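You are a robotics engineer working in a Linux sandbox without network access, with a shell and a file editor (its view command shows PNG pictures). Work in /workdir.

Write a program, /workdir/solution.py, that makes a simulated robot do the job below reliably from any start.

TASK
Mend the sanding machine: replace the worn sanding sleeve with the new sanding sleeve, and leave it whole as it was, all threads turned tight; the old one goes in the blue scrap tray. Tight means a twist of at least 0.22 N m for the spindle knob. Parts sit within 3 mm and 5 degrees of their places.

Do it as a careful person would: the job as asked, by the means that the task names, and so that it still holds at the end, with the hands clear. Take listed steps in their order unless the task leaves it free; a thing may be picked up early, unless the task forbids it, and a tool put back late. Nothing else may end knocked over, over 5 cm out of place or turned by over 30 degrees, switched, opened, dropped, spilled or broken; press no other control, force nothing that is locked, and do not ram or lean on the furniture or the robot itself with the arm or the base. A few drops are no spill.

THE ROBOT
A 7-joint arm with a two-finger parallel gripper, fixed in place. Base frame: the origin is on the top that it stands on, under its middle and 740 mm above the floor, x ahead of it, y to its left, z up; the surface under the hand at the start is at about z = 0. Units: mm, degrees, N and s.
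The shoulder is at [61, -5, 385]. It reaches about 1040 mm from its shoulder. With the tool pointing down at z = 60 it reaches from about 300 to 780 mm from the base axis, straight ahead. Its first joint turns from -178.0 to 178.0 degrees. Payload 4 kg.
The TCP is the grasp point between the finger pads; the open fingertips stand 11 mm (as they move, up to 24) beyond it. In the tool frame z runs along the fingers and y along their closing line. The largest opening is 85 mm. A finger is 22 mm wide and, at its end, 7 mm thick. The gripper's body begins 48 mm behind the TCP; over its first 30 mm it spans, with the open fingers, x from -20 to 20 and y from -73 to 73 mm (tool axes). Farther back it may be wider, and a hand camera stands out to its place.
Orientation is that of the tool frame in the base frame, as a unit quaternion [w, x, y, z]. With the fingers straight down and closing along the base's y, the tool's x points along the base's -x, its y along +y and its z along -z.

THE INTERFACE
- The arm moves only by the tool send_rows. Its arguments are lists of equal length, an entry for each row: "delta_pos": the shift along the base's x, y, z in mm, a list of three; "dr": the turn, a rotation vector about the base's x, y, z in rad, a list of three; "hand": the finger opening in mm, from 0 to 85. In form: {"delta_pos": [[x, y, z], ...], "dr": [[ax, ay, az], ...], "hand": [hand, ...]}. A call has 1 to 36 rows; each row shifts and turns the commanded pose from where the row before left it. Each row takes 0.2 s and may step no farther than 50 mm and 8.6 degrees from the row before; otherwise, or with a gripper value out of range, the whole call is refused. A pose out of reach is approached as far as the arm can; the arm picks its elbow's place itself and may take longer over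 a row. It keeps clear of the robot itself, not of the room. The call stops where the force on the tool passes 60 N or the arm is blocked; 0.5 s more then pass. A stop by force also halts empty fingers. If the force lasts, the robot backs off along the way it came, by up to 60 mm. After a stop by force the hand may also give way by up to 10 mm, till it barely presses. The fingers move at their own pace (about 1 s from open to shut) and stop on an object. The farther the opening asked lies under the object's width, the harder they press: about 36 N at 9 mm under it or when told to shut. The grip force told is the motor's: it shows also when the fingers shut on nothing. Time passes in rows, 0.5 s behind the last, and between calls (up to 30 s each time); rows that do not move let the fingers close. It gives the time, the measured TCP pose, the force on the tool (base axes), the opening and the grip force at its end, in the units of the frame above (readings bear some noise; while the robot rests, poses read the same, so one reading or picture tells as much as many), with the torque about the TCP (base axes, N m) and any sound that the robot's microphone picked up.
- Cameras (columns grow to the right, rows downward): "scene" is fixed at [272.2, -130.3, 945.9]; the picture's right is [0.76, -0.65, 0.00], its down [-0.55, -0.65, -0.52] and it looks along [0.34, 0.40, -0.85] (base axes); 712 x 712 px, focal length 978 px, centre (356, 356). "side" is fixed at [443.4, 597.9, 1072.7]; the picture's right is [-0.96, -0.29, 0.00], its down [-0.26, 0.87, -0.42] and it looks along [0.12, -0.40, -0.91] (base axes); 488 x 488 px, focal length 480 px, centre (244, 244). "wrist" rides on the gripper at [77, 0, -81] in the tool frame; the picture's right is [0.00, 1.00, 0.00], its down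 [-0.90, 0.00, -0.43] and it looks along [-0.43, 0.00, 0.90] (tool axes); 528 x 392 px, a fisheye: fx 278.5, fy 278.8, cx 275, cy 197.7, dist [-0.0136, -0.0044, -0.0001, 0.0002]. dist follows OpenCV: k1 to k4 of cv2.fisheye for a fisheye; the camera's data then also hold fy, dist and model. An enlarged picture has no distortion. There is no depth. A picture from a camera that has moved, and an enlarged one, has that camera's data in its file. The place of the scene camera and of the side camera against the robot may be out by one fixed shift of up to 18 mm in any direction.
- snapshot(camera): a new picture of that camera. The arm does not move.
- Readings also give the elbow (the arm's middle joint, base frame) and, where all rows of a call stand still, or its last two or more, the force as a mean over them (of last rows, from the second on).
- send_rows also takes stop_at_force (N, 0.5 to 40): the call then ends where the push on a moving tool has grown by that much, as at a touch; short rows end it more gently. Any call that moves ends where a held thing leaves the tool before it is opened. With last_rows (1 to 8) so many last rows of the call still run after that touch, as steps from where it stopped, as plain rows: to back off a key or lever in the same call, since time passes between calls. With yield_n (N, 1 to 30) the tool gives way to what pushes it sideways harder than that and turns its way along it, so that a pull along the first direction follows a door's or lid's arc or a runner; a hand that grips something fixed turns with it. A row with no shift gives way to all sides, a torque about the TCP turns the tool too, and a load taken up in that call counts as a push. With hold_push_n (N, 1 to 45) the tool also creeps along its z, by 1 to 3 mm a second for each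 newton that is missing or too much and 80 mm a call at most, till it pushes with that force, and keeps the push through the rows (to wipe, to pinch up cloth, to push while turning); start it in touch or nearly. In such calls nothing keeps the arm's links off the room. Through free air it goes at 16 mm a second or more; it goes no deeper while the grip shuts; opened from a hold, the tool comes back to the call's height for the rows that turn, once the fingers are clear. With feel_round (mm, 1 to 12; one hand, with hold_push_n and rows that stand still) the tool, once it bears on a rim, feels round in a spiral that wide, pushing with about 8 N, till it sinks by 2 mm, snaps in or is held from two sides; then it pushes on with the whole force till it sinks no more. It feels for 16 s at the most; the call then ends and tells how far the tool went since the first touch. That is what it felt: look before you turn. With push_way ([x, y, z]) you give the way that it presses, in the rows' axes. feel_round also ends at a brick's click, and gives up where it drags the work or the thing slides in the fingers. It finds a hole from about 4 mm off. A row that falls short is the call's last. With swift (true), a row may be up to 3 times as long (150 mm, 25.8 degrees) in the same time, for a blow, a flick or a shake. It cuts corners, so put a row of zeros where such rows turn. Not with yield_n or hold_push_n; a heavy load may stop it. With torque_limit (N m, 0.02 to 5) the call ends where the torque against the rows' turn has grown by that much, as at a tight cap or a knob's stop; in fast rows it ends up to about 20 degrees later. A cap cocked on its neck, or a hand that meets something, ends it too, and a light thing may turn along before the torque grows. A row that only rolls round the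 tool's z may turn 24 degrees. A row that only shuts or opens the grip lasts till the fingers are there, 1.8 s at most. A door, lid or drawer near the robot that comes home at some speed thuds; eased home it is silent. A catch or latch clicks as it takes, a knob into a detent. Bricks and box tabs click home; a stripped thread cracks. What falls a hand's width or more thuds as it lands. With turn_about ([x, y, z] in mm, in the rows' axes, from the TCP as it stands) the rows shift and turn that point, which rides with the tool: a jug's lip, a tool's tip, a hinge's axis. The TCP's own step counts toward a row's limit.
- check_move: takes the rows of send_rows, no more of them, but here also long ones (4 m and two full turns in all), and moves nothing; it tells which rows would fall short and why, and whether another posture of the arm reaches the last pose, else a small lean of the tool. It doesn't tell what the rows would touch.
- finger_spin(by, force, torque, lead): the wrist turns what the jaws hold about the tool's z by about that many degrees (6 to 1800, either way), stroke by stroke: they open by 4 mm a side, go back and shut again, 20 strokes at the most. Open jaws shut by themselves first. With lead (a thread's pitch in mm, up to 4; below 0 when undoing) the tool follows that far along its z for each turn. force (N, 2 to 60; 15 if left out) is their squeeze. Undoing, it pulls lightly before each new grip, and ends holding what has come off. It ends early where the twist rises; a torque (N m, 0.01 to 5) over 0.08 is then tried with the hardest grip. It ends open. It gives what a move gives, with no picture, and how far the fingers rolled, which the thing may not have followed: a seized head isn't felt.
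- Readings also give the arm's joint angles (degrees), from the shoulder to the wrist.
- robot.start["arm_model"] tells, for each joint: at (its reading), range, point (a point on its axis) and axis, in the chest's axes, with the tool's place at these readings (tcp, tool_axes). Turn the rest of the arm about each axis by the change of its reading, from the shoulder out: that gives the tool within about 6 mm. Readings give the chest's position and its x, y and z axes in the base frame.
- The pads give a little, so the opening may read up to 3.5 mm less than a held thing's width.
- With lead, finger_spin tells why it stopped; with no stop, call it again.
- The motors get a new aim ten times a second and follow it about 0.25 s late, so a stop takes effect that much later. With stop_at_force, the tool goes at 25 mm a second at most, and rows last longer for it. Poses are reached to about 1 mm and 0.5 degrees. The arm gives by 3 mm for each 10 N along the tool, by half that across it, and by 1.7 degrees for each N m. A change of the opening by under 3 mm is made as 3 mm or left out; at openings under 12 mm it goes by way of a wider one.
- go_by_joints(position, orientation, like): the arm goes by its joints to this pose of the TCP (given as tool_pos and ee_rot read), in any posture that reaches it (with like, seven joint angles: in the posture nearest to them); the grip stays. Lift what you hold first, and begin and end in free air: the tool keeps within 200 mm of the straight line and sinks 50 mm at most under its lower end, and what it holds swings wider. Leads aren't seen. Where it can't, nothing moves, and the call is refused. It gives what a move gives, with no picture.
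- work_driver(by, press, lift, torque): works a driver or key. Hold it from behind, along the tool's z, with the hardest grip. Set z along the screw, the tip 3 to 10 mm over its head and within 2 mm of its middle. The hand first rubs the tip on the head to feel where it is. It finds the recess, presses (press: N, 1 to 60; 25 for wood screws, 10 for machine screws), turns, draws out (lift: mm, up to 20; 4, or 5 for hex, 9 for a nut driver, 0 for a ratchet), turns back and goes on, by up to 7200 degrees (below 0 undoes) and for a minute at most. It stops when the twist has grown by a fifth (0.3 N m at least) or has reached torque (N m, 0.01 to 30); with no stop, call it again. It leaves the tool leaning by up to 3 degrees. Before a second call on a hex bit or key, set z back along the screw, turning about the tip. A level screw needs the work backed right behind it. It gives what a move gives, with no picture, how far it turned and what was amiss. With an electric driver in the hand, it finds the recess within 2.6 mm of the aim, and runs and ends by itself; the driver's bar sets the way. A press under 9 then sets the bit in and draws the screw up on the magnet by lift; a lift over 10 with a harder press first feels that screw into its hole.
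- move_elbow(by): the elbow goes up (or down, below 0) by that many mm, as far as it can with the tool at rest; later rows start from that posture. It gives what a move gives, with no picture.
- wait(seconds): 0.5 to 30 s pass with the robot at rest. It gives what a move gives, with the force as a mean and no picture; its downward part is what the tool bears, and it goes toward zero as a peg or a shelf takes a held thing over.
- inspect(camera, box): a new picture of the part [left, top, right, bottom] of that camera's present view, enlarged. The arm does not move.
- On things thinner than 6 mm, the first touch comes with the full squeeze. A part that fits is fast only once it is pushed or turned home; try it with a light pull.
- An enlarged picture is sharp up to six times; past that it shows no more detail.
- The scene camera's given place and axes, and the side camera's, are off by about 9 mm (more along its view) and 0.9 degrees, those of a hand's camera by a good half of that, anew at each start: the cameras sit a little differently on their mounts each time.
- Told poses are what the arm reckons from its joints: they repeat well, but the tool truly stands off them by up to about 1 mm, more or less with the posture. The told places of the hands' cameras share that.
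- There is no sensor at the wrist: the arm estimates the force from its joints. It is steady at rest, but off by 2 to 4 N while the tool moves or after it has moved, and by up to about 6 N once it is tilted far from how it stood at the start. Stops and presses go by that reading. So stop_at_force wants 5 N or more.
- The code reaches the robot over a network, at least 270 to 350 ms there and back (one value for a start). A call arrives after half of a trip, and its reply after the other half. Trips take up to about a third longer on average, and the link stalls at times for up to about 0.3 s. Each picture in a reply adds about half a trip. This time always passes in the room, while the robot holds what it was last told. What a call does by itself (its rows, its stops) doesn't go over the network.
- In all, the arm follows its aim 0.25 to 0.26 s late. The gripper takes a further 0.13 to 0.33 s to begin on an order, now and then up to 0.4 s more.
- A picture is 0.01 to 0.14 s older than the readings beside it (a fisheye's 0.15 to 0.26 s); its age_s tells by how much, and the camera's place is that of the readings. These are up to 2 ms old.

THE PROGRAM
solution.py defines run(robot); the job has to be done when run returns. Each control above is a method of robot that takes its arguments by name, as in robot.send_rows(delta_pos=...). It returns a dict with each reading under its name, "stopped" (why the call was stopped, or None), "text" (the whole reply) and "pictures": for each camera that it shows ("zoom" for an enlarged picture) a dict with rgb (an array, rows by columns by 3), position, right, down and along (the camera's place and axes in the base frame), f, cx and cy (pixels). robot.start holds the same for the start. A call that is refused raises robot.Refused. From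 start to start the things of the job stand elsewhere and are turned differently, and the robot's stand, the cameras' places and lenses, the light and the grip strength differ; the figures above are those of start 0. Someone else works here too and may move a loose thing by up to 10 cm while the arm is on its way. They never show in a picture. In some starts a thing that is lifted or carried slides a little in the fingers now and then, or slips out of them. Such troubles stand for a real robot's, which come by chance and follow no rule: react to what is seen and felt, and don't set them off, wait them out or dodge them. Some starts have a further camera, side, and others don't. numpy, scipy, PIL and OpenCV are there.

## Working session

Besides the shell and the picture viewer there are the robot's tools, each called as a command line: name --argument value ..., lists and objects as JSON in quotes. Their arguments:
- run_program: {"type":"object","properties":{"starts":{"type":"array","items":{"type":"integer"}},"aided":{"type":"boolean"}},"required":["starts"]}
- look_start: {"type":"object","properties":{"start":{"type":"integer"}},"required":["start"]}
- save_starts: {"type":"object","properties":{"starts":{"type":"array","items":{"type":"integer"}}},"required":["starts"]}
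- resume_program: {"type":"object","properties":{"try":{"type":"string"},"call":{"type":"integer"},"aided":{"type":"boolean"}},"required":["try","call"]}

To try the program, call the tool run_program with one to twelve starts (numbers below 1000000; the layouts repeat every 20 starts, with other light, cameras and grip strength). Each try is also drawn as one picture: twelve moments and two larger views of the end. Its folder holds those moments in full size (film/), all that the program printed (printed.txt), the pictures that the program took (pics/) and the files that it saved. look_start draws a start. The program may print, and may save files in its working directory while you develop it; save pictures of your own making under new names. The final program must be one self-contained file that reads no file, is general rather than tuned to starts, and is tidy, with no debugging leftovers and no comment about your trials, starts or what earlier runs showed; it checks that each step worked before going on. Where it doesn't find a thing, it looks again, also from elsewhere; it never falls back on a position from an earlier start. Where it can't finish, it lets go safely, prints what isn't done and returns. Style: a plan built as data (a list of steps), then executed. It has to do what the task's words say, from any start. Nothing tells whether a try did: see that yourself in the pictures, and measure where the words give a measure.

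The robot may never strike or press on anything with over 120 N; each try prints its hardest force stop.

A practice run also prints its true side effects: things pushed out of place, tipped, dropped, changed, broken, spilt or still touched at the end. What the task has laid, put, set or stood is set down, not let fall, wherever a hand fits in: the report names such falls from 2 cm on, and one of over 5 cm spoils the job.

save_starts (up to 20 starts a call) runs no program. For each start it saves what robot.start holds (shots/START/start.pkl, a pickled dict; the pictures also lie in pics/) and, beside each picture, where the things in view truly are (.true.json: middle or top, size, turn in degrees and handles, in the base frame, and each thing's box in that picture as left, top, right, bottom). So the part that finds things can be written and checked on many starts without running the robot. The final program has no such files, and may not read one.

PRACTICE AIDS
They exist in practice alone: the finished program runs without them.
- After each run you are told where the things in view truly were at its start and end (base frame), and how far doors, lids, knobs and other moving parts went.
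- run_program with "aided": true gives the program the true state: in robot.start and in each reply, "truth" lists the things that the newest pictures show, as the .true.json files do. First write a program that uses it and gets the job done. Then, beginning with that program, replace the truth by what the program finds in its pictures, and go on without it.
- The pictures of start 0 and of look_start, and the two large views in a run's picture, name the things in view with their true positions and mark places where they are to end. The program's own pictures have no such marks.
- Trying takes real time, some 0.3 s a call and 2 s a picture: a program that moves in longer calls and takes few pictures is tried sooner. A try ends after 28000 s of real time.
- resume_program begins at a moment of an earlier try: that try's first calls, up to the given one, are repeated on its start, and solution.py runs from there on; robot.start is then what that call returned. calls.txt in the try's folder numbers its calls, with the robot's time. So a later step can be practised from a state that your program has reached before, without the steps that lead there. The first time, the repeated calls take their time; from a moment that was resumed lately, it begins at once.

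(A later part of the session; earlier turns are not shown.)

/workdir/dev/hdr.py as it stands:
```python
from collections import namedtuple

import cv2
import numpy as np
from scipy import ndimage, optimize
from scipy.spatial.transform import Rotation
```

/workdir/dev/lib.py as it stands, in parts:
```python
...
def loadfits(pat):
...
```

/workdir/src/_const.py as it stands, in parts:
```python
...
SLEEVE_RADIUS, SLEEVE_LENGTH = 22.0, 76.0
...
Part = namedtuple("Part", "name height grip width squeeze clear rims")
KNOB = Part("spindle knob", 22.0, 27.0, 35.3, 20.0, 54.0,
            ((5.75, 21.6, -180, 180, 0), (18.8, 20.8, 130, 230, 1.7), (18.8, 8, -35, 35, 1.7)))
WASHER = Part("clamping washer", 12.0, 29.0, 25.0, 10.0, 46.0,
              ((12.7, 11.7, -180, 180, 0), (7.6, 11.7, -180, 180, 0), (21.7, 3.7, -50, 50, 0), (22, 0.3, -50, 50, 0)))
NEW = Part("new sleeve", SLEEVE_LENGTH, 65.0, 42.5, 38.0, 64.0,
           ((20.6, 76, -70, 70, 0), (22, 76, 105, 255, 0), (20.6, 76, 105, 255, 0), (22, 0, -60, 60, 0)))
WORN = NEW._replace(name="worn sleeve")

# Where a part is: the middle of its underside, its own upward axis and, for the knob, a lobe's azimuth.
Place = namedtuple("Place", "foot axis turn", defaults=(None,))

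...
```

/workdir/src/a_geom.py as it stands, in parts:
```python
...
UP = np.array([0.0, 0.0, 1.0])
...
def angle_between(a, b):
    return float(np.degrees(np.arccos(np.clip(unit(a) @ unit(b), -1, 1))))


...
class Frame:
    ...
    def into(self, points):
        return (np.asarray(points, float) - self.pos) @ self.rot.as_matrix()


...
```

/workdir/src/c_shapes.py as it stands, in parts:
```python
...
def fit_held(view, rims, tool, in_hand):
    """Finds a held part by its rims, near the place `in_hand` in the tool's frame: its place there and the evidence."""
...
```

```bash
cd /workdir && cat src/e_job.py; cat dev/logger.py
```

```text
# --------------------------------------------------------------------- job

def surround(place, part, extra=0.0):
    """Points round a part, for the camera to take in."""
    return np.vstack([circle(place.foot + h * place.axis, 23 + extra, place.axis, 12) for h in (0, part.height)])


class Job:
    """What is known of the bench, and the steps of the repair."""

    def __init__(self, robot):
        self.robot, self.arm = robot, Arm(robot)
        self.spindle = self.table_turn = self.tray = None
        self.sightings = []
        self.places = {}
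        self.held = self.in_hand = None
        self.bias = Place(np.zeros(3), np.zeros(3))

    # ---- what is where

    @property
    def outward(self):
        return azimuth(self.spindle)

    def on_spindle(self, z):
        return at_height(self.spindle, z)

    def floor_under(self, point):
        local = about_vertical(-self.table_turn).apply(point - self.spindle)
        return TABLE_Z if np.abs(local[:2]).max() < TABLE_HALF else 0.0

    def clearance(self, pos, rot, opening, ignore=None):
        """The gap between the hand, above its pads, and the machine or the loose parts."""
        points = Frame(pos, rot).out(hand_points(opening))
        local = np.abs(about_vertical(-self.table_turn).apply(points - self.spindle))
        beside = np.linalg.norm(np.maximum(local[:, :2] - TABLE_HALF, 0), axis=1)
        gaps = [np.maximum(beside, 3 * (points[:, 2] - TABLE_Z) + 12)]
        posts = [(self.spindle, 200)] + [(place.foot, place.foot[2] + part.height)
                                         for part, place in self.places.items() if part != ignore]
        for foot, top in posts:
            gaps.append(np.maximum(np.linalg.norm(points[:, :2] - foot[:2], axis=1) - 30, points[:, 2] - top))
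        return float(np.min(gaps))

    def best_attitude(self, pos, options, opening, ignore=None):
        """The (heading, lean) that is within reach, clear of things and easiest on the wrist."""
        def cost(option):
            rot = attitude(*option)
            margin = min(reach_margin(pos + dz * UP, rot) for dz in (0, 60))
            swing = abs(swing_of(pos, rot))
            return (4 * max(0, 25 - self.clearance(pos, rot, opening, ignore)) + 6 * max(0, 15 - margin)
                    + 0.6 * abs(option[1]) + 0.05 * swing + 10 * max(0, swing - 135))
        return min(options, key=cost)

    def travel(self, pos, rot, opening=None):
        """Up, over the spindle's height, and down to the pose."""
        arm = self.arm
        hanging = 25.0 if self.held is None else np.linalg.norm(self.in_hand.foot) + 5
        safe = 208 + hanging
        if level_gap(arm.aim.pos, pos) > 25 or angle_between(arm.aim.rot.apply([1, 0, 0]), rot.apply([1, 0, 0])) > 20:
            arm.rise_to(safe)
            arm.move(at_height(pos, max(safe, pos[2])), rot, opening)
            self.check_hold()
        if np.linalg.norm(arm.aim.pos - pos) > 0.01 or (arm.aim.rot * rot.inv()).magnitude() > 0.001:
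            arm.move(pos, rot, opening)

    def overview(self, point, height=330.0):
        """A wide view from straight above the point."""
        way = towards(azimuth(point))
        distance = np.clip(np.hypot(*point[:2]) - 30, 440, 720)
        self.travel(distance * way + height * UP, attitude(azimuth(point), 25))
        return self.arm.look()

    # ---- finding the machine

    def find_machine(self):
        arm = self.arm
        views = [View(picture) for picture in self.robot.start["pictures"].values()]
        trays = [view.on_level(outlines[0], TRAY_RIM / 2).mean(0)
                 for view in views if (outlines := blue_outlines(view))]
        bearings = [azimuth(tray) for tray in trays if 400 < np.hypot(*tray[:2]) < 1200][:1]
        bearings += [azimuth(arm.pos) + turn for turn in (0, 45, -45, 90, -90)]
        arm.rise_to(380)
        for bearing in bearings:
            if abs(wrap(bearing)) < 130:
                arm.jump(480 * towards(bearing) + 400 * UP, attitude(bearing, 25))
                found = find_machine(arm.look())
                if found is not None:
                    self.spindle = at_height(found, 0)
                    return
        raise Setback("the machine is not in sight")

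    def sight_spindle(self):
        """Adds a picture of the throat ring and the knob to those that place the spindle and the camera."""
        view = self.arm.look(np.vstack([circle(self.on_spindle(TABLE_Z), THROAT_RADIUS),
                                        circle(self.on_spindle(KNOB_TOP), 21)]), 14)
        throat = find_throat(view, self.spindle, 16)
        inserts = [found for found in find_inserts(view, KNOB_TOP, free_depth=True)
                   if np.linalg.norm(found[0] - self.on_spindle(KNOB_TOP)) < 35]
        if throat is None or not inserts:
            raise Setback("the knob and the throat ring are not both in sight")
        self.sightings.append((view, throat[1], inserts[0][1]))
        self.arm.fix, foot, slack = calibrate(self.sightings, self.spindle)
        if slack > 3:
            self.sightings.clear()
            raise Setback("the pictures of the spindle disagree")
        self.spindle = at_height(foot, 0)
        view.frame = view.told * self.arm.fix
        return view

    def measure_machine(self):
        arm = self.arm
        wide = self.overview(self.spindle)
        found = find_machine(wide)
        if found is None:
            self.find_machine()
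            raise Setback("the machine was not where it seemed to be")
        self.spindle = at_height(found, 0)
        for swing, z in ((0, 290), (120, 240), (0, 240), (-120, 240)):
            arm.move(self.on_spindle(z), attitude(self.outward + swing))
            view = self.sight_spindle()
        self.places[KNOB] = Place(self.on_spindle(KNOB_SEAT), UP, knob_turn(view, self.on_spindle(KNOB_TOP)))
        wide.frame = wide.told * arm.fix
        self.table_turn = table_turn(wide, self.spindle)
        self.tray = find_tray(wide)
        if (sleeve := self.spot(NEW, wide)) is not None:
            self.places[NEW] = sleeve

    # ---- finding loose parts

    def spot(self, part, view, near=None):
        """The part's place in this view, or None."""
        if part == NEW:
            fits = [fit_resting_sleeve(view, outline, (0.0,)) for outline in red_outlines(view)[:4]]
            fits = [fit for fit in fits if fit[2] > 0.6]
            if fits:
                middle, axis, _ = max(fits, key=lambda fit: fit[2])
                return Place(middle - axis * SLEEVE_LENGTH / 2, axis)
        if part == KNOB:
            for top, _ in find_inserts(view, TABLE_Z + INSERT_HEIGHT):
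                return Place(top - INSERT_HEIGHT * UP, UP, knob_turn(view, top))
        if part == WASHER:
            foot, evidence = find_washer(view, *((near.foot, 12) if near else (self.on_spindle(TABLE_Z), 100)))
            if evidence > 0.45:
                return Place(foot, UP)
        return None

    def look_at(self, part, extra=12.0):
        """Looks closely at where the part was last seen. Gives its place, or None if it is not there."""
        known = self.places[part]
        place = self.spot(part, self.arm.look(surround(known, part, extra)), known)
        if place is None or level_gap(place.foot, known.foot) > extra + 10:
            return None
        self.places[part] = place
        return place

    def search(self, part):
        known = self.places.pop(part, None)
        for point in [self.spindle if known is None else known.foot, 0.7 * self.spindle]:
            place = self.spot(part, self.overview(point))
            if place is not None:
                self.places[part] = place
                return place
        raise Setback(f"the {part.name} is not in sight")

    # ---- holding

    def close_on(self, part, place):
        arm = self.arm
        arm.grip(part.squeeze)
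        if abs(arm.opening - part.width) > 2.5:
            arm.grip(part.clear)
            raise Setback(f"the fingers did not shut on the {part.name}")
        self.note_hold(part, place, tool_frame(arm.reading))
        self.places.pop(part, None)

    def note_hold(self, part, place, tool):
        self.held, self.in_hand = part, Place(tool.into(place.foot), tool.rot.inv().apply(place.axis))

    def held_place(self, tool=None):
        tool = tool or tool_frame(self.arm.reading)
        return Place(tool.out(self.in_hand.foot), tool.rot.apply(self.in_hand.axis))

    def check_hold(self):
        if self.held is not None and self.arm.opening < self.held.width - 4:
            part, self.held = self.held, None
            raise Setback(f"the {part.name} slipped out of the fingers")

    def pose_for(self, foot, heading):
        """The tool's pose that holds the part upright with its foot there."""
        rot = attitude(heading, lean_of(self.in_hand.axis))
        return foot - rot.apply(self.in_hand.foot), rot

    def let_go(self, rise):
        part, place = self.held, self.held_place()
        self.arm.grip(part.clear)
        self.held = None
        self.arm.move(self.arm.aim.pos + rise * UP)
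        return place

    def lower_to(self, z, force=7.0, step=2.0):
        """Lowers the held part until it bears on something. Gives its foot's height over z."""
        for _ in range(3):
            before = self.held_place().foot[2]
            touched = self.arm.feel((z - 6 - before) * UP, force, step)
            height = self.held_place().foot[2] - z
            if not touched or height < 2 or before - z - height < 0.7:
                break
        return height

    def pick_up(self, part):
        arm = self.arm
        for _ in range(5):
            place = self.places.get(part) or self.search(part)
            headings = np.arange(0, 360, 10) if place.turn is None else place.turn + np.arange(0, 360, 60)
            leans = (0, -10, -20, -30, 10, 20, 30) if part == NEW else (0,)
            rot = attitude(*self.best_attitude(place.foot + part.grip * UP, [(h, l) for h in headings for l in leans],
                                               part.clear, part))
            self.travel(place.foot + (part.height + 55) * UP, rot, part.clear)
            if (place := self.look_at(part)) is None:
                self.search(part)
                continue
            grip = place.foot + part.grip * UP
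            arm.move(place.foot + (part.height + 30) * UP)
            blocked = arm.feel(grip - arm.aim.pos, 9, 5)
            if not blocked:
                arm.settle(grip, 0.8)
                place = self.look_at(part, 4)
            if blocked or place is None or level_gap(place.foot, arm.pos) > 4:
                arm.shift((part.height + 55 - part.grip) * UP)
                continue
            self.close_on(part, place)
            self.measure_hold(place.foot[2])
            return
        raise Setback(f"the {part.name} could not be picked up")

    def measure_hold(self, floor=None):
        """Measures where the part sits in the fingers. Tells whether it was seen there.

        A part that still stands on a floor shows how far the measure is out, for the later ones."""
        part = self.held
        view = self.arm.look(surround(self.held_place(), part, 6), 4)
        tool = self.arm.tool_in(view)
        seen, evidence = fit_held(view, part.rims, tool, self.in_hand)
        if evidence < 0.45:
            return False
        if floor is not None:
            top = view.on_level(view.project(tool.out(seen.foot + part.height * seen.axis)), floor + part.height)
            self.note_hold(part, Place(at_height(top, floor), UP), tool)
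            self.bias = Place(self.in_hand.foot - seen.foot, self.in_hand.axis - seen.axis)
        self.in_hand = Place(seen.foot + self.bias.foot, unit(seen.axis + self.bias.axis))
        return True

    def park(self, side):
        """Stands the held part on the machine's table, to one side of the spindle."""
        part, heading = self.held, self.outward + side
        spot = self.on_spindle(TABLE_Z) + 78 * towards(heading)
        self.travel(*self.pose_for(spot + 10 * UP, heading))
        self.check_hold()
        if self.lower_to(TABLE_Z) > 8:
            raise Setback(f"something is under the {part.name}")
        self.places[part] = Place(at_height(self.let_go(45).foot, TABLE_Z), UP)
        if self.look_at(part) is None:
            raise Setback(f"the {part.name} is not standing where it was put")

    def line_up(self, z, swings=(0, 40, -40, 80, -80, 110, -110)):
        """Brings the held part over the spindle with its foot at z, by what one picture shows of both."""
        arm = self.arm
        heading = self.outward + max(swings, key=lambda swing: min(
            30, *(reach_margin(*self.pose_for(self.on_spindle(h), self.outward + swing)) for h in (SLEEVE_SEAT, z))))
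        self.travel(*self.pose_for(self.on_spindle(z), heading))
        self.check_hold()
        if not self.measure_hold():
            raise Setback(f"the {self.held.name} sits askew in the fingers")
        view = arm.look(circle(self.on_spindle(TABLE_Z), THROAT_RADIUS), 15)
        throat, _, share = fit_circle(view, shade(view), self.on_spindle(TABLE_Z), THROAT_RADIUS, 1, 0.12, (3, 1.2))
        axis = throat if share > 0.3 and level_gap(throat, self.spindle) < 2.5 else self.spindle
        return axis, heading

    def centre_at(self, axis, z, heading):
        pos, rot = self.pose_for(at_height(axis, z), heading)
        self.arm.move(pos, rot, step=12)
        self.arm.settle(pos, 0.45, (1, 1, 0))

    # ---- taking apart

    def regrip(self, back, rise=0.0):
        """Opens, rolls back by a whole number of lobes and shuts on the knob again."""
        arm = self.arm
        level = Frame(arm.aim.pos + rise * UP, arm.aim.rot)
        frames = [level, level] + arm.rolled(back, start=level)
        frames += [frames[-1]] * 3
        arm.follow(frames, [arm.asked] + [KNOB.clear - 3] * (len(frames) - 2) + [KNOB.squeeze])
        if abs(arm.opening - KNOB.width) > 6.5:
            raise Setback("the fingers lost the knob")

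    def grasp_fitted_knob(self, side):
        """Takes the knob on the spindle by its flats, with the wrist swung far to one side."""
        arm, place = self.arm, self.places[KNOB]
        swing = side * (SWING - 30)
        swing += wrap(place.turn - self.outward - swing, 60)
        grip = self.on_spindle(place.foot[2] + KNOB.grip)
        self.travel(grip + 32 * UP, attitude(self.outward + swing), KNOB.clear)
        if arm.feel(grip - arm.aim.pos, 9, 5):
            raise Setback("the fingers met something beside the knob")
        return swing

    def unscrew_knob(self):
        arm = self.arm
        swing = self.grasp_fitted_knob(-1)
        self.sight_spindle()
        foot = self.on_spindle(KNOB_SEAT)
        arm.settle(foot + KNOB.grip * UP)
        self.close_on(KNOB, Place(foot, UP))
        for _ in range(14):
            stroke = SWING - swing
            rise, start = THREAD_PITCH * stroke / 360, arm.pos[2]
            self.note_hold(KNOB, Place(foot, UP), tool_frame(arm.reading))
            frames = arm.rolled(stroke, rise)
            if arm.follow(frames + [Frame(frames[-1].pos + 4.5 * UP, frames[-1].rot)] * 2):
                raise Setback("the knob would not turn")
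            if arm.pos[2] - start - rise > 2.2:
                arm.move(arm.aim.pos + 22 * UP, step=8)
                self.check_hold()
                return
            foot, swing = foot + rise * UP, -SWING
            self.regrip(-2 * SWING, -4.5)
        raise Setback("the knob does not come off")

    def park_knob(self):
        self.park(-90)

    def remove_washer(self):
        arm = self.arm
        self.places[WASHER] = Place(self.on_spindle(WASHER_SEAT), UP)
        self.travel(self.on_spindle(235), attitude(self.outward), WASHER.clear)
        if (place := self.look_at(WASHER)) is None:
            raise Setback("the washer is not on the spindle")
        grip = place.foot + WASHER.grip * UP
        if arm.feel(grip - arm.aim.pos, 9, 5):
            raise Setback("the fingers met something beside the washer")
        arm.settle(grip, 0.7)
        self.close_on(WASHER, place)
        arm.move(arm.aim.pos + 38 * UP, step=8)
        self.check_hold()
        self.park(90)

    def locate_tray(self):
        for point in (self.spindle, *([self.tray[0]] if self.tray else []),
                      *(750 * towards(self.outward + turn) for turn in (25, -25))):
            if (tray := find_tray(self.overview(point))) is not None:
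                self.tray = tray
                return
        raise Setback("the scrap tray is not in sight")

    def pull_worn_sleeve(self):
        arm = self.arm
        if self.tray is None:
            self.locate_tray()
        tray, grip = self.tray[0], self.on_spindle(SLEEVE_SEAT + WORN.grip)
        lean = max((25, 30, 35, 20, 10, 0), key=lambda lean: min(
            25, reach_margin(at_height(tray, 75), attitude(azimuth(tray), lean)),
            *(reach_margin(grip + dz * UP, attitude(self.outward, lean)) for dz in (0, 125))))
        self.travel(self.on_spindle(230), attitude(self.outward, lean), WORN.clear)
        arm.move(self.on_spindle(192))
        if arm.feel(grip - arm.aim.pos, 9, 5):
            raise Setback("the fingers met something beside the worn sleeve")
        arm.settle(grip, 0.7)
        self.close_on(WORN, Place(self.on_spindle(SLEEVE_SEAT), UP))
        arm.move(arm.aim.pos + 125 * UP, step=10)
        self.check_hold()

    def scrap_worn_sleeve(self):
        arm = self.arm
        for _ in range(4):
            middle = self.tray[0]
            lean = lean_of(self.in_hand.axis)
            spot = at_height(middle, TRAY_FLOOR)
            options = [(azimuth(middle) + turn, lean) for turn in range(-60, 61, 10)]
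            heading, _ = self.best_attitude(spot + WORN.grip * UP, options, WORN.clear)
            pos, rot = self.pose_for(spot + 110 * UP, heading)
            arm.move(at_height(0.35 * self.spindle + 0.65 * pos, arm.aim.pos[2]), rot)
            arm.move(pos)
            self.check_hold()
            tray = find_tray(arm.look())
            if tray is not None and level_gap(tray[0], middle) < 12:
                break
            self.locate_tray()
        else:
            raise Setback("the scrap tray does not stay in sight")
        arm.move(self.pose_for(spot + 14 * UP, heading)[0], step=25)
        self.check_hold()
        self.lower_to(TRAY_FLOOR)
        self.places[WORN] = self.let_go(70)
        arm.look()
        arm.move(at_height(0.35 * self.spindle + 0.65 * arm.aim.pos, 235))

    # ---- putting together

    def fit_over_spindle(self, part, hover, mouth, seat, force):
        arm = self.arm
        if self.held != part:
            self.pick_up(part)
        for _ in range(4):
            axis, heading = self.line_up(hover)
            self.centre_at(axis, mouth, heading)
            if abs(self.lower_to(seat, force, 4)) < 2.5:
                self.let_go(235 - arm.aim.pos[2])
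                return
            arm.move(self.pose_for(at_height(axis, hover), heading)[0], step=10)
        raise Setback(f"the {part.name} does not go onto the spindle")

    def fit_new_sleeve(self):
        self.fit_over_spindle(NEW, THREAD_TIP + 15, WASHER_SEAT + 7, SLEEVE_SEAT, 12)
        self.arm.look(surround(Place(self.on_spindle(SLEEVE_SEAT), UP), NEW, 20))

    def fit_washer(self):
        self.fit_over_spindle(WASHER, THREAD_TIP + 14, THREAD_TIP + 4, WASHER_SEAT, 9)
        self.places[WASHER] = Place(self.on_spindle(WASHER_SEAT), UP)
        if self.look_at(WASHER) is None:
            raise Setback("the washer is not on its seat")

    def start_knob(self):
        arm = self.arm
        if self.held != KNOB:
            self.pick_up(KNOB)
        for _ in range(5):
            axis, heading = self.line_up(THREAD_TIP + 14, (SWING,))
            self.centre_at(axis, THREAD_TIP + 3, heading)
            if self.lower_to(THREAD_TIP - 6, 6) < 2.5:
                arm.shift(-2.5 * UP)
                arm.follow(arm.rolled(-2 * SWING, -THREAD_PITCH * 2 * SWING / 360), torque_limit=SEATING_TWIST)
                before = arm.pos[2]
                arm.shift(7 * UP)
                if arm.pos[2] - before < 2:
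                    arm.shift(-4.5 * UP)
                    return
            arm.move(arm.aim.pos + 20 * UP, step=10)
        raise Setback("the knob does not catch the thread")

    def snug_knob(self, slack):
        """Turns on in small steps. What the wrist's torque drops by on letting go is the knob's twist."""
        arm = self.arm
        for step in range(12):
            arm.follow(arm.rolled(-4))
            if arm.twist - slack > FINAL_TWIST or (step >= 6 and arm.twist - slack < 0.15):
                break
        loaded = arm.twist
        arm.grip(KNOB.clear)
        return loaded - arm.twist

    def tighten_knob(self):
        arm, slack = self.arm, []
        for _ in range(24):
            self.regrip(60 * ((SWING + 1 - arm.swing) // 60))
            slack.append(arm.twist)
            stroke = SWING + arm.swing
            if arm.follow(arm.rolled(-stroke, -THREAD_PITCH * stroke / 360), torque_limit=SEATING_TWIST):
                if arm.swing < 50 - SWING:
                    self.regrip(120)
                if self.snug_knob(np.median(slack)) > LEAST_TWIST:
                    self.held = None
                    arm.move(arm.aim.pos + 40 * UP)
                    return
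        raise Setback("the knob does not get tight")

    def check_machine(self):
        self.arm.look(np.vstack([circle(self.on_spindle(TABLE_Z), THROAT_RADIUS), circle(self.on_spindle(KNOB_TOP), 21)]))
        self.overview(self.spindle)


Step = namedtuple("Step", "title action tries")

PLAN = [
    Step("find the machine", Job.find_machine, 1),
    Step("measure the machine", Job.measure_machine, 3),
    Step("unscrew the spindle knob", Job.unscrew_knob, 1),
    Step("put the knob aside", Job.park_knob, 1),
    Step("take off the clamping washer", Job.remove_washer, 1),
    Step("pull off the worn sleeve", Job.pull_worn_sleeve, 1),
    Step("put the worn sleeve in the scrap tray", Job.scrap_worn_sleeve, 1),
    Step("fit the new sleeve", Job.fit_new_sleeve, 2),
    Step("fit the clamping washer", Job.fit_washer, 2),
    Step("start the knob on its thread", Job.start_knob, 2),
    Step("tighten the knob", Job.tighten_knob, 1),
    Step("check the machine", Job.check_machine, 1),
]


def run(robot):
    job = Job(robot)
    for index, step in enumerate(PLAN):
        for _ in range(step.tries):
            try:
                step.action(job)
                break
            except (Setback, robot.Refused) as setback:
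                print(f"{step.title}: {setback}")
        else:
            print("Not done:", "; ".join(later.title for later in PLAN[index:]))
            return
    print("Done.")


# ---- dev logger (not part of the final program)
import pickle, traceback, sys, time
_run = run
class _Spy:
    def __init__(s, r):
        s.tool = tool_frame(r.start); s.fits = []
        s.r, s.start, s.Refused, s.f, s.n, s.seen = r, r.start, r.Refused, open('log.txt', 'w'), 0, {}
    def say(s, *a):
        s.f.write(' '.join(map(str, a)) + '\n'); s.f.flush()
    def __getattr__(s, name):
        def call(**kw):
            who = '<'.join(f.name for f in traceback.extract_stack()[::-1][1:7] if f.name not in ('follow', 'run', '_wrapped', 'call', '<module>', 'shift', 'main'))
            o = getattr(s.r, name)(**kw); s.n += 1
            line = f'{s.n} {name[:4]} {who[:60]}'
            if 'tool_pos' in o and name != 'inspect':
                t = tool_frame(o)
                line += f" t{o['time_s']} {o['tool_pos']} sw{swing_of(t.pos, t.rot):.0f} F{o['ft_force']} M{o['moment'][2]} o{o['opening']} g{o['grasp_force']} q7 {o['joint angles'][6]}"
                line += ' '.join([''] + [l[:90] for l in o['text'].split('\n') if not l.startswith(('chest', 'elbow', 'joints allow', 'ee_rot', 'tool_pos', 'ft_force', 'joint angles', 'grasp_force', 'opening', 'time_s', 'moment', 'mean force'))])
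            s.say(line)
            if 'tool_pos' in o: s.tool = tool_frame(o)
            s.truth = o.get('truth')
            if True:
                for t in o.get('truth') or []:
                    v = (t.get('centre') or t.get('top'), t.get('tilt'))
                    if s.seen.get(t['name']) != v and 'rail' not in t['name'] and 'leaflet' not in t['name']:
                        s.seen[t['name']] = v; s.say('      T', t['name'], v[0], 'yaw', t['yaw'], 'tilt', v[1], *(['rel', np.round(rel, 1).tolist()] if np.linalg.norm(rel := s.tool.into(v[0])) < 45 else []))
            return o
        return call
def _spy_on(spy, owner, name):
    f = owner[name] if isinstance(owner, dict) else getattr(owner, name)
    def short(x):
        if isinstance(x, np.ndarray): return np.round(x, 2).tolist() if x.size <= 4 else f'[{len(x)}]'
        if isinstance(x, Frame): return [short(x.pos), short(x.rot.as_rotvec(degrees=True))]
        if isinstance(x, Part): return x.name
        if isinstance(x, (tuple, list)): return [short(y) for y in x]
        if isinstance(x, float): return round(float(x), 2)
        return x
    def _wrapped(*a, **k):
        r = f(*a, **k)
        if name == 'fit_held':
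            v = a[0]; fr = lambda F: (F.pos, F.rot.as_rotvec())
            spy.fits.append(dict(rgb=v.rgb.astype(np.uint8), frame=fr(v.frame), focal=v.focal, middle=v.middle, tool=fr(a[2]), rims=a[1], guess=tuple(a[3]), truth=spy.truth, n=spy.n, grounded=any(f.name == 'pick_up' for f in traceback.extract_stack())))
            pickle.dump(spy.fits, open('fits.pkl', 'wb'))
        spy.say('    =', name, short(r), *(['hand', short(a[0].in_hand)] if name == 'measure_hold' else []))
        return r
    if isinstance(owner, dict): owner[name] = _wrapped
    else: setattr(owner, name, _wrapped)
def run(robot):
    spy = _Spy(robot)
    g = globals()
    for n in SPY_FUNCS:
        if n in g: _spy_on(spy, g, n)
        elif hasattr(Job, n): _spy_on(spy, Job, n)
        elif hasattr(Arm, n): _spy_on(spy, Arm, n)
    import builtins
    def _p(*a):
        builtins.print(*a); spy.say('!!', *a)
    g['print'] = _p
    _run(spy)
SPY_FUNCS = 'calibrate find_washer fit_held find_tray spot measure_hold line_up lower_to best_attitude snug_knob'.split()
```

```bash
cd /workdir && cat dev/lib.py dev/t4.py dev/x0.py dev/ev.py dev/lg.sh; ls runs | tail -8; ls shots | head -30; ls runs/018* | head -30; nproc
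```

```text
import glob, pickle, json, time, os
for f in ['dev/hdr.py','src/_const.py']+sorted(glob.glob('/workdir/src/[a-z]_*.py')):
    exec(compile(open(os.path.join('/workdir',f)).read(), f, 'exec'))
np.set_printoptions(precision=2, suppress=True, linewidth=170)
def T(tr, name):
    return next((t for t in tr if name in t['name']), None)
def loadpic(path):
    d=json.load(open(path.replace('.png','.json'))); d['rgb']=cv2.imread(path)[...,::-1].copy(); return d
def trueS(t):
    k=np.array(t['centre'][:2]); y=np.radians(round(t['yaw']/45)*45)
    M=np.array([[np.cos(y),np.sin(y)],[-np.sin(y),np.cos(y)]])
    return np.append(M.T@(np.round(M@k/10)*10),0)
def overlay(v, box=None, lines=(), dots=(), size=400):
    im=np.clip(v.rgb,0,255).astype(np.uint8)
    if box is None: box=(0,0,im.shape[1],im.shape[0])
    x0,y0,x1,y1=[int(b) for b in box]; x0=max(x0,0); y0=max(y0,0)
    im=im[y0:y1,x0:x1]; s=size/max(im.shape[:2]); im=cv2.resize(im,None,fx=s,fy=s,interpolation=cv2.INTER_CUBIC)
    f=lambda p:(((np.asarray(p)-[x0,y0]+.5)*s-.5)*8).astype(np.int32)
    for l in lines: cv2.polylines(im,[f(l)],True,(0,255,0),1,cv2.LINE_AA,3)
    for dd in dots:
        for p in f(dd): cv2.circle(im,tuple(int(a) for a in p),6,(255,255,0),-1,cv2.LINE_AA,3)
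    out=np.zeros((size,size,3),np.uint8); out[:im.shape[0],:im.shape[1]]=im[:size,:size]; return out
def sheet(ims, path='/tmp/a.png', cols=4):
    ims=list(ims); ims+= [np.zeros_like(ims[0])]*(-len(ims)%cols)
    cv2.imwrite(path,np.vstack([np.hstack(ims[i:i+cols]) for i in range(0,len(ims),cols)])[...,::-1])
def hullpx(v,pts): return cv2.convexHull(v.project(pts).astype(np.float32))[:,0]
def getfix(L):
    S=trueS(T(L['truth'],'knob')); sg=[]
    for p in L['pics']:
        if p[0]!='cal': continue
        v=View(p[1]); sg.append((v,find_throat(v,S,14)[1],find_inserts(v,KNOB_TOP,free_depth=True)[0][1]))
    return calibrate(sg,S)
def loadfits(pat):
    out=[]
    for f in sorted(glob.glob(f'/workdir/runs/{pat}/fits.pkl')):
        for d in pickle.load(open(f,'rb')):
            F=lambda a: Frame(a[0],Rotation.from_rotvec(a[1]))
            v=View.__new__(View); v.rgb=d['rgb'].astype(np.float32); v.frame=v.told=F(d['frame']); v.focal=d['focal']; v.middle=d['middle']; v.fisheye=False
            d['v']=v; d['tool']=F(d['tool']); d['run']=f.split('/')[-2]
            h=max(r[1] for r in d['rims']); d['part']='sleeve' if h>60 else 'knob' if h>15 else 'washer'
            d['t']=T(d['truth'],{'sleeve':'new sanding','knob':'knob','washer':'washer'}[d['part']]); d['guess']=Place(*d['guess'][:2])
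            out.append(d)
    return out
exec(open('/workdir/dev/lib.py').read())
ALL=[d for d in loadfits('01[58]_*') if not (d['part']=='sleeve' and d['run'].startswith('015') and d['run'][-2:]!='41')]
R0={'sleeve':[[20,76,-70,70,0],[20,76,105,255,0],[22,75.5,105,255,0],[22,0.3,-60,60,0]],
'washer':[[12.3,12,-180,180,0],[7.6,12,-180,180,0],[22,3,-50,50,0],[21.2,3.6,-50,50,0]],
'knob':[[5.8,21.6,-180,180,0],[4.1,21.4,-180,180,0],[19.3,20.9,130,230,1.7],[17.9,10,-35,35,1.7]]}
for part,floor in (('sleeve',0),('washer',84),('knob',84)):
    D=[d for d in ALL if d['part']==part and d['grounded']]; rims=R0[part]
    for d in D: d['E']=Edges(d['v'],at_height(d['t']['centre'],floor),0.12); d['R']=about_vertical(heading_of(d['tool'].rot)).as_matrix().T
    for it in range(3):
        p,t=rim_points(rims)
        for d in D:
            g=level_grid(at_height(d['t']['centre'],floor),2.5,0.08).reshape(-1,3); d['foot']=g[d['E'].rate(g[:,None]+p@d['R'],np.broadcast_to(t@d['R'],(len(g),)+t.shape)).argmax()]
        sc=[]
        for rim in rims:
            free=[0,1,4] if rim[4] else [0,1] if rim[2]==-180 else [0]
            def f(x):
                q=np.array(rim,float); q[free]=x; p,t=rim_points([q])
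                return -np.mean([d['E'].rate((d['foot']+p@d['R'])[None],(t@d['R'])[None])[0] for d in D])
            x0=np.array(rim,float)[free]; r=optimize.minimize(f,x0,method='Nelder-Mead',options={'initial_simplex':np.vstack([x0,x0+0.25*np.eye(len(free))])})
            for i,k in enumerate(free): rim[k]=round(float(r.x[i]),2)
            sc.append(round(-r.fun,2))
    print(part,rims,sc)
    rows=[]
    for d in ALL:
        if d['part']!=part: continue
        h={'sleeve':38,'washer':6,'knob':11}[part]
        pl,ev=fit_held(d['v'],rims,d['tool'],d['guess']); mid=pl.foot+h*pl.axis
        e=mid-d['tool'].into(d['t']['centre']); tl=angle_between(d['tool'].rot.apply(pl.axis),UP)
        rows.append([*e,tl-d['t']['tilt'],ev,d['grounded']])
        if np.abs(e).max()>2 or abs(tl-d['t']['tilt'])>2: print('  ',d['run'],d['n'],d['grounded'],e,round(tl,1),d['t']['tilt'],round(ev,2))
    rows=np.array(rows); print('  n',len(rows),'median',np.median(rows,0),'mad',1.48*np.median(np.abs(rows-np.median(rows,0)),0),'min ev',rows[:,4].min())

def xarm(robot, asked=None):
    st = dict(robot.start)
    if 'ee_rot' not in st: st = dict(robot.wait(seconds=0.5))
    st['pictures'] = robot.snapshot(camera='wrist')['pictures']
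    robot.start = st
    arm = Arm(robot)
    arm.asked = asked if asked is not None else robot.start['opening']
    return arm
def T(o, name):
    return next((t for t in o.get('truth') or [] if name in t['name']), None)
def tell(arm, tag, name):
    s = arm.robot.snapshot(camera='wrist'); o = arm.reading; t = T(s, name); tf = tool_frame(o)
    rel = np.round(tf.into(t['centre']), 1).tolist() if t else None
    print(tag, o['time_s'], o['tool_pos'], 'o', o['opening'], 'g', o['grasp_force'], 'F', o['ft_force'], t and (t['centre'], t['yaw'], t['tilt']), 'rel', rel)
    return s
import sys,re,glob,numpy as np
# events: in-hand slides during free moves, things moved while not touched
for d in sys.argv[1:]:
    last={}; call=''; out=[]; held=False
    for l in open(d+'/log.txt'):
        if re.match(r'\d+ ',l):
            call=l.split(' t')[0][:60] if False else ' '.join(l.split()[:3])[:52]; m=re.search(r' g([\d.]+)',l)
            if m: was=held; held=float(m.group(1))>2
            if 'heard' in l or 'left the tool' in l: out.append('  %s: %s'%(call,l[l.index('q7'):].strip()[:90]))
        m=re.match(r'\s+T (.+?) (\[.*?\]) yaw (\S+) tilt (\S+)(?: rel (\[.*\]))?',l)
        if m and 'scrap ' not in l+' '*0 or m and 'tray' in l:
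            n=m.group(1); p=np.array(eval(m.group(2))); rel=np.array(eval(m.group(5))) if m.group(5) else None; tilt=m.group(4)
            if n in last:
                p0,r0,h0,t0=last[n]
                if held and h0 and rel is not None and r0 is not None and np.linalg.norm(rel-r0)>2.4 and 'knob<' not in call+'<' or (held and h0 and rel is not None and r0 is not None and np.linalg.norm(rel-r0)>2.4 and 'move' in call): out.append('  %s: %s slid %s tilt %s->%s'%(call,n[:9],np.round(rel-r0,1).tolist(),t0,tilt))
                elif rel is None and np.linalg.norm(p-p0)>6 and not (held and 'sleeve' in n and 'worn' in n): out.append('  %s: %s moved %s -> %s tilt %s'%(call,n[:9],p0.tolist(),p.tolist(),tilt))
            last[n]=(p,rel,held,tilt)
    print(d); print('\n'.join(out[:8]))
#!/bin/bash
# usage: lg.sh run_dir from_regex [nlines]
sed -n "/$2/,\$p" /workdir/runs/$1/log.txt | grep -v -E "settle" | sed -E 's/stopped in row ([0-9]+): the (.{6}).*/STOP\1 \2/; s/<_run_code//; s/ q7 [-0-9.]+//; s/ send / /; s/<fit_over_spindle//; s/\.0([],])/\1/g; s/, /,/g' | cut -c1-170 | head -${3:-60}
018_start55
018_start56
018_start57
018_start58
018_start59
019_start47
019_start53
020_start53
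0
1
10
11
12
13
14
15
16
17
18
19
2
3
4
5
6
7
8
9
runs/018_start47:
calls.txt
film
film.png
fits.pkl
log.txt
pics
printed.txt
solution.py

runs/018_start49:
calls.txt
film
film.png
fits.pkl
log.txt
pics
printed.txt
solution.py

runs/018_start50:
calls.txt
film
film.png
fits.pkl
log.txt
pics
printed.txt
solution.py

2
```

View /workdir/start0/pics/000_scene.png

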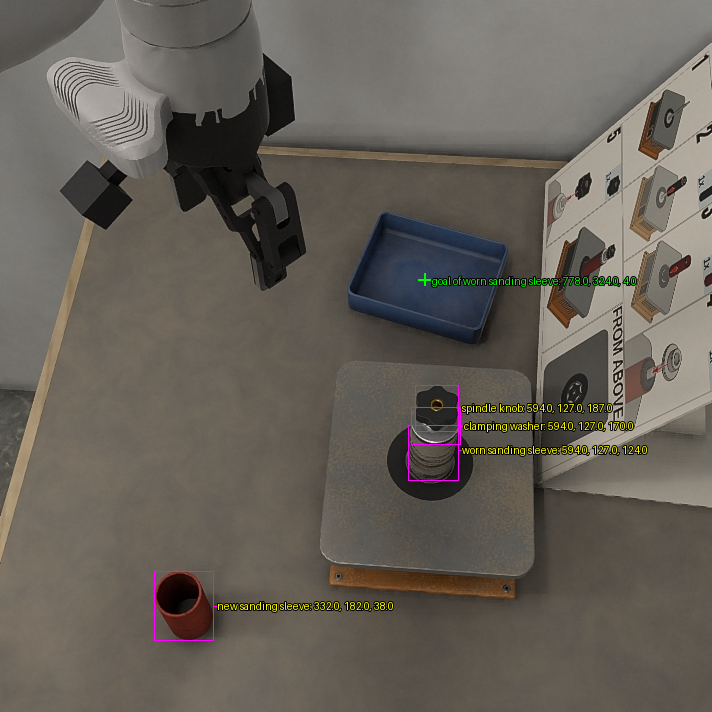

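```bash
cd /workdir && time python3 dev/t4.py 2>&1 | tail -30; cat dev/t4b.py | head -20
```

```text
sleeve [[19.78, 76, -70, 70, 0], [19.85, 76, 105, 255, 0], [21.68, 75.5, 105, 255, 0], [22.04, 0.3, -60, 60, 0]] [np.float64(0.64), np.float64(0.65), np.float64(0.7), np.float64(0.6)]
   018_start47 94 False [-2.37 -0.08  2.03] 1.3 1 0.7
   018_start49 83 True [-14.59   0.41   7.16] 12.5 0 0.46
   018_start49 87 False [-2.27  0.19  2.21] 0.6 0 0.66
   018_start49 116 False [-2.4  -0.11  2.16] 4.8 5 0.69
   018_start49 125 False [-2.35 -0.47  2.08] 5.7 6 0.71
   018_start49 136 False [-1.52  0.2   2.07] 5.0 5 0.7
   018_start49 145 False [-2.23  0.39  2.27] 4.3 5 0.72
   018_start50 80 True [-1.6   0.81  2.59] 1.1 0 0.7
   018_start52 102 False [-1.53  0.39  2.02] 0.8 1 0.6
   018_start53 101 False [-2.05  0.41  0.38] 7.8 8 0.69
   018_start54 102 False [-1.79  0.57  2.14] 0.4 0 0.68
   018_start57 79 True [-2.41 -1.6   1.55] 0.5 0 0.68
   018_start57 83 False [-1.82 -0.17  2.17] 0.4 0 0.67
   018_start58 96 False [-2.11  0.24  1.61] 0.3 0 0.66
   018_start59 81 True [-4.3   1.43  1.45] 2.5 0 0.63
   018_start59 95 False [-5.62 -0.06 24.68] 12.3 3 0.21
   018_start59 96 False [-1.44 -0.22 21.24] 16.1 3 0.21
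  n 42 median [-1.63  0.22  1.46  0.26  0.69  0.  ] mad [0.67 0.5  1.09 0.42 0.06 0.  ] min ev 0.20707693653490078
washer [[12.26, 12.02, -180, 180, 0], [7.58, 12.11, -180, 180, 0], [22.09, 3, -50, 50, 0], [21.15, 3.6, -50, 50, 0]] [np.float64(0.63), np.float64(0.86), np.float64(0.76), np.float64(0.64)]
   018_start47 118 False [-1.2  -0.03  1.06] 2.5 0 0.74
   018_start57 104 False [-0.3  -1.14 -0.47] 2.3 0 0.75
   018_start58 128 False [ 2.13 -0.08 -2.41] 4.4 0 0.64
  n 20 median [-0.4  -0.02  0.03  0.72  0.75  0.  ] mad [0.48 0.46 0.44 0.5  0.01 0.  ] min ev 0.6430799866715549
knob [[5.87, 21.57, -180, 180, 0], [4.13, 21.5, -180, 180, 0], [18.66, 21.49, 130, 230, 1.93], [17.82, 9.8, -35, 35, 1.7]] [np.float64(0.82), np.float64(0.89), np.float64(0.56), np.float64(0.54)]
  n 18 median [-0.01 -0.08  0.    0.41  0.77  0.5 ] mad [0.72 0.44 0.44 0.53 0.06 0.74] min ev 0.7179791131665486
exec(open('/workdir/dev/lib.py').read())
ALL=[d for d in loadfits('01[58]_*') if not (d['part']=='sleeve' and d['run'].startswith('015') and d['run'][-2:]!='41')]
R0={'sleeve':[[19.5,76,-75,75,0],[19.5,76,100,260,0],[21.4,75.8,100,260,0],[21.5,0,-65,65,0]],
'washer':[[12.3,12,-180,180,0],[7.6,12,-180,180,0],[22,3,-50,50,0],[21.2,3.6,-50,50,0]],
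'knob':[[5.8,21.6,-180,180,0],[4.1,21.4,-180,180,0],[19.3,20.9,130,230,1.7],[17.9,10,-35,35,1.7]]}
for part,floor in (('sleeve',0),):
    D=[d for d in ALL if d['part']==part and d['t']['tilt']==0 and d['run'][-2:]+str(d['n']) not in ('4983','5981') and np.abs(d['tool'].into(d['t']['centre'])-d['guess'].foot-38*d['guess'].axis).max()<9]; rims=R0[part]
    for d in D: d['E']=Edges(d['v'],(np.array(d['t']['centre'])-38*UP),0.12); d['R']=about_vertical(heading_of(d['tool'].rot)).as_matrix().T
    for it in range(3):
        p,t=rim_points(rims)
        for d in D:
            g=level_grid((np.array(d['t']['centre'])-38*UP),2.5,0.08).reshape(-1,3); d['foot']=g[d['E'].rate(g[:,None]+p@d['R'],np.broadcast_to(t@d['R'],(len(g),)+t.shape)).argmax()]
        sc=[]; print('offset',np.mean([(d['foot']-(np.array(d['t']['centre'])-38*UP))@d['R'].T for d in D],0))
        for rim in rims:
            free=[0,1]
            def f(x):
                q=np.array(rim,float); q[free]=x; p,t=rim_points([q])
                return -np.mean([d['E'].rate((d['foot']+p@d['R'])[None],(t@d['R'])[None])[0] for d in D])
            x0=np.array(rim,float)[free]; r=optimize.minimize(f,x0,method='Nelder-Mead',options={'initial_simplex':np.vstack([x0,x0+0.25*np.eye(len(free))])})
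            for i,k in enumerate(free): rim[k]=round(float(r.x[i]),2)
real	0m31.230s
user	0m29.369s
sys	0m2.987s
```

```bash
cd /workdir && python3 - <<'E'
import json,glob,numpy as np
for s in range(20):
    D={}
    for f in glob.glob(f'shots/{s}/**/*.true.json',recursive=True):
        j=json.load(open(f)); j=j if isinstance(j,list) else j.get('things',j)
        for t in j: D[t['name']+str(t.get('centre') or t.get('top'))]=t
    out=[]
    for k,t in D.items():
        n=t['name']
        if 'washer' in n or 'worn' in n or 'rail' in n: continue
        c=t.get('centre') or t.get('top')
        out.append(f"{n[:7]}{[int(x) for x in c]}"+(f"s{[int(x) for x in t['size']]}y{int(t['yaw'])}" if 'leaf' in n else ''))
    print(s,' '.join(sorted(out)).replace(', ',','))
E
```

```text
0 bobbin [778,324,4] new san[332,182,38] spindle[594,127,187]
1 bobbin [297,626,4] new san[338,188,38] spindle[330,360,187]
2 bobbin [279,-713,4] new san[18,-318,38] spindle[92,-559,187]
3 bobbin [185,749,4] new san[342,372,38] spindle[330,560,187]
4 bobbin [430,-742,4] new san[278,-377,38] spindle[234,-629,187]
5 bobbin [684,332,4] new san[389,19,38] spindle[594,127,187]
6 bobbin [732,448,4] new san[581,10,38] spindle[665,198,187]
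7 bobbin [632,283,4] new san[306,141,38] spindle[488,92,187]
8 bobbin [275,-615,4] new san[103,-237,38] spindle[57,-523,187]
9 bobbin [811,347,4] new san[495,232,38] spindle[629,163,187]
10 bobbin [636,-234,4] new san[243,-151,38] spindle[410,-280,187]
11 bobbin [602,284,4] new san[381,-60,38] spindle[488,92,187]
12 bobbin [712,384,4] new san[431,259,38] spindle[559,163,187]
13 bobbin [679,411,4] new san[397,120,38] spindle[629,163,187]
14 bobbin [672,308,4] new san[281,227,38] spindle[523,127,187]
15 bobbin [215,787,4] new san[355,379,38] spindle[330,560,187]
16 bobbin [639,348,4] new san[302,172,38] spindle[559,92,187]
17 bobbin [671,405,4] new san[474,-23,38] spindle[559,163,187]
18 bobbin [742,365,4] new san[428,49,38] spindle[559,163,187]
19 bobbin [775,346,4] new san[442,123,38] spindle[629,163,187]
```

```bash
cd /workdir && python3 - <<'E'
import re
p='src/_const.py'; s=open(p).read()
a=s.index('KNOB = Part('); b=s.index('WORN = NEW')
s=s[:a]+'''KNOB = Part("spindle knob", 22.0, 27.0, 35.3, 20.0, 54.0,
            ((5.87, 21.57, -180, 180, 0), (4.13, 21.5, -180, 180, 0), (18.6, 21.5, 130, 230, 1.9),
             (17.8, 9.8, -35, 35, 1.7)))
WASHER = Part("clamping washer", 12.0, 29.0, 25.0, 10.0, 46.0,
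              ((12.26, 12.0, -180, 180, 0), (7.58, 12.1, -180, 180, 0), (22.1, 3.0, -50, 50, 0),
               (21.15, 3.6, -50, 50, 0)))
NEW = Part("new sleeve", SLEEVE_LENGTH, 65.0, 42.5, 38.0, 64.0,
           ((18.91, 74.94, -75, 75, 0), (19.37, 76.53, 100, 260, 0), (20.74, 76.43, 100, 260, 0),
            (21.48, -0.89, -65, 65, 0)))
'''+s[b:]
open(p,'w').write(s)
E
cat > dev/t5.py <<'E'
exec(open('/workdir/dev/lib.py').read())
import sys
ALL=[d for d in loadfits(sys.argv[1]) if not (d['part']=='sleeve' and d['run'].startswith('015') and d['run'][-2:]!='41')]
for part,P in (('sleeve',NEW),('washer',WASHER),('knob',KNOB)):
    rows=[]
    for d in ALL:
        if d['part']!=part or d['t'] is None: continue
        h=P.height/2
        pl,ev=fit_held(d['v'],P.rims,d['tool'],d['guess']); mid=pl.foot+h*pl.axis; tr=d['tool'].into(d['t']['centre'])
        e=mid-tr; tl=angle_between(d['tool'].rot.apply(pl.axis),UP); eg=d['guess'].foot+h*d['guess'].axis-tr
        rows.append([*e,tl-d['t']['tilt'],ev,*eg])
        if np.abs(e).max()>1.5 or abs(tl-d['t']['tilt'])>2 or (part=='sleeve' and d['grounded']): print('  ',d['run'],d['n'],int(d['grounded']),e,round(tl,1),d['t']['tilt'],round(ev,2),'guess',eg)
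    rows=np.array(rows); print(part,'n',len(rows),'median',np.median(rows,0),'mad',1.48*np.median(np.abs(rows-np.median(rows,0)),0),'min ev',rows[:,4].min())
E
python3 dev/t5.py '018_*'
```

```text
   018_start47 90 1 [-0.33  0.41  0.15] 0.2 0 0.83 guess [-0.68  0.13 -0.04]
   018_start49 83 1 [-0.04 -0.29 -0.51] 0.4 0 0.6 guess [ 0.1   0.41 -0.19]
   018_start49 108 0 [-1.71 -0.47  2.36] 4.8 5 0.75 guess [ 8.08  0.5  -2.27]
   018_start49 116 0 [-2.1  -0.05  2.11] 4.8 5 0.75 guess [ 8.3   0.17 -1.95]
   018_start49 136 0 [-1.56  0.02  2.41] 4.8 5 0.76 guess [ 8.69  0.97 -3.41]
   018_start49 145 0 [-2.02  0.26  1.99] 4.6 5 0.76 guess [ 8.65  1.27 -4.21]
   018_start50 80 1 [-0.54  0.63  0.58] 0.4 0 0.81 guess [-0.92  0.8   0.03]
   018_start52 80 1 [ 0.09 -0.16 -0.61] 0.4 0 0.64 guess [-0.47  0.36 -0.06]
   018_start52 102 0 [-1.29  0.44  1.98] 0.6 1 0.67 guess [-0.06  0.92 12.49]
   018_start52 110 0 [-1.65 -0.33  1.39] 4.3 5 0.64 guess [-2.54 -0.11 11.7 ]
   018_start52 139 0 [-1.74 -0.2   1.53] 1.1 1 0.64 guess [-1.57  0.48  1.79]
   018_start52 151 0 [-1.92  0.29  1.7 ] 1.3 2 0.66 guess [-2.66  0.17  2.39]
   018_start53 85 1 [-0.92  1.36  0.25] 0.1 0 0.8 guess [ 0.4   0.77 -0.31]
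   018_start54 87 1 [0.7  0.64 0.04] 0.3 0 0.77 guess [ 0.67  0.8  -0.04]
   018_start54 91 0 [-1.76  0.57  2.7 ] 0.7 0 0.74 guess [-0.74  1.32  0.49]
   018_start55 81 1 [-1.36  0.39  0.02] 0.1 0 0.81 guess [-1.38 -0.   -0.1 ]
   018_start57 79 1 [-1.28 -1.23 -0.37] 0.1 0 0.81 guess [-2.26 -2.05 -0.21]
   018_start58 92 1 [ 0.63 -0.15 -0.1 ] 0.1 0 0.8 guess [ 0.52 -0.79 -0.09]
   018_start58 96 0 [-1.77  0.19  1.56] 0.4 0 0.72 guess [ 0.04 -0.74 -0.48]
   018_start59 81 1 [-3.06  1.19  0.84] 2.0 0 0.61 guess [-2.36 -0.42 -0.58]
   018_start59 95 0 [-0.25 -0.79 20.07] 17.3 3 0.21 guess [ 2.37 -1.04 16.4 ]
   018_start59 96 0 [ 3.4  -0.69 16.42] 20.3 3 0.21 guess [ 2.37 -1.04 16.4 ]
sleeve n 40 median [-0.89  0.23  0.31  0.1   0.76 -0.58  0.36  0.06] mad [0.8  0.48 0.92 0.43 0.07 1.15 0.65 1.57] min ev 0.20693260281290196
   018_start55 106 0 [-1.42  0.59  0.56] 2.4 0 0.76 guess [-1.16  0.46  0.02]
   018_start57 100 1 [-0.12 -0.27 -0.62] 2.1 0 0.74 guess [-0.29 -0.68  0.09]
   018_start57 104 0 [-0.26 -1.11 -0.51] 2.1 0 0.74 guess [-0.71 -0.96 -0.13]
   018_start58 128 0 [ 1.18  0.19 -1.55] 3.5 0 0.63 guess [-2.53  0.05  2.55]
washer n 16 median [-0.39  0.37  0.15  0.83  0.76 -0.85  0.47 -0.05] mad [0.37 0.54 0.6  0.91 0.01 0.83 0.55 0.26] min ev 0.6306530175455858
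knob n 14 median [ 0.07 -0.08 -0.02  0.37  0.77 -0.    0.05 -0.  ] mad [0.51 0.42 0.5  0.56 0.07 1.   0.45 0.32] min ev 0.7177552648404699
```

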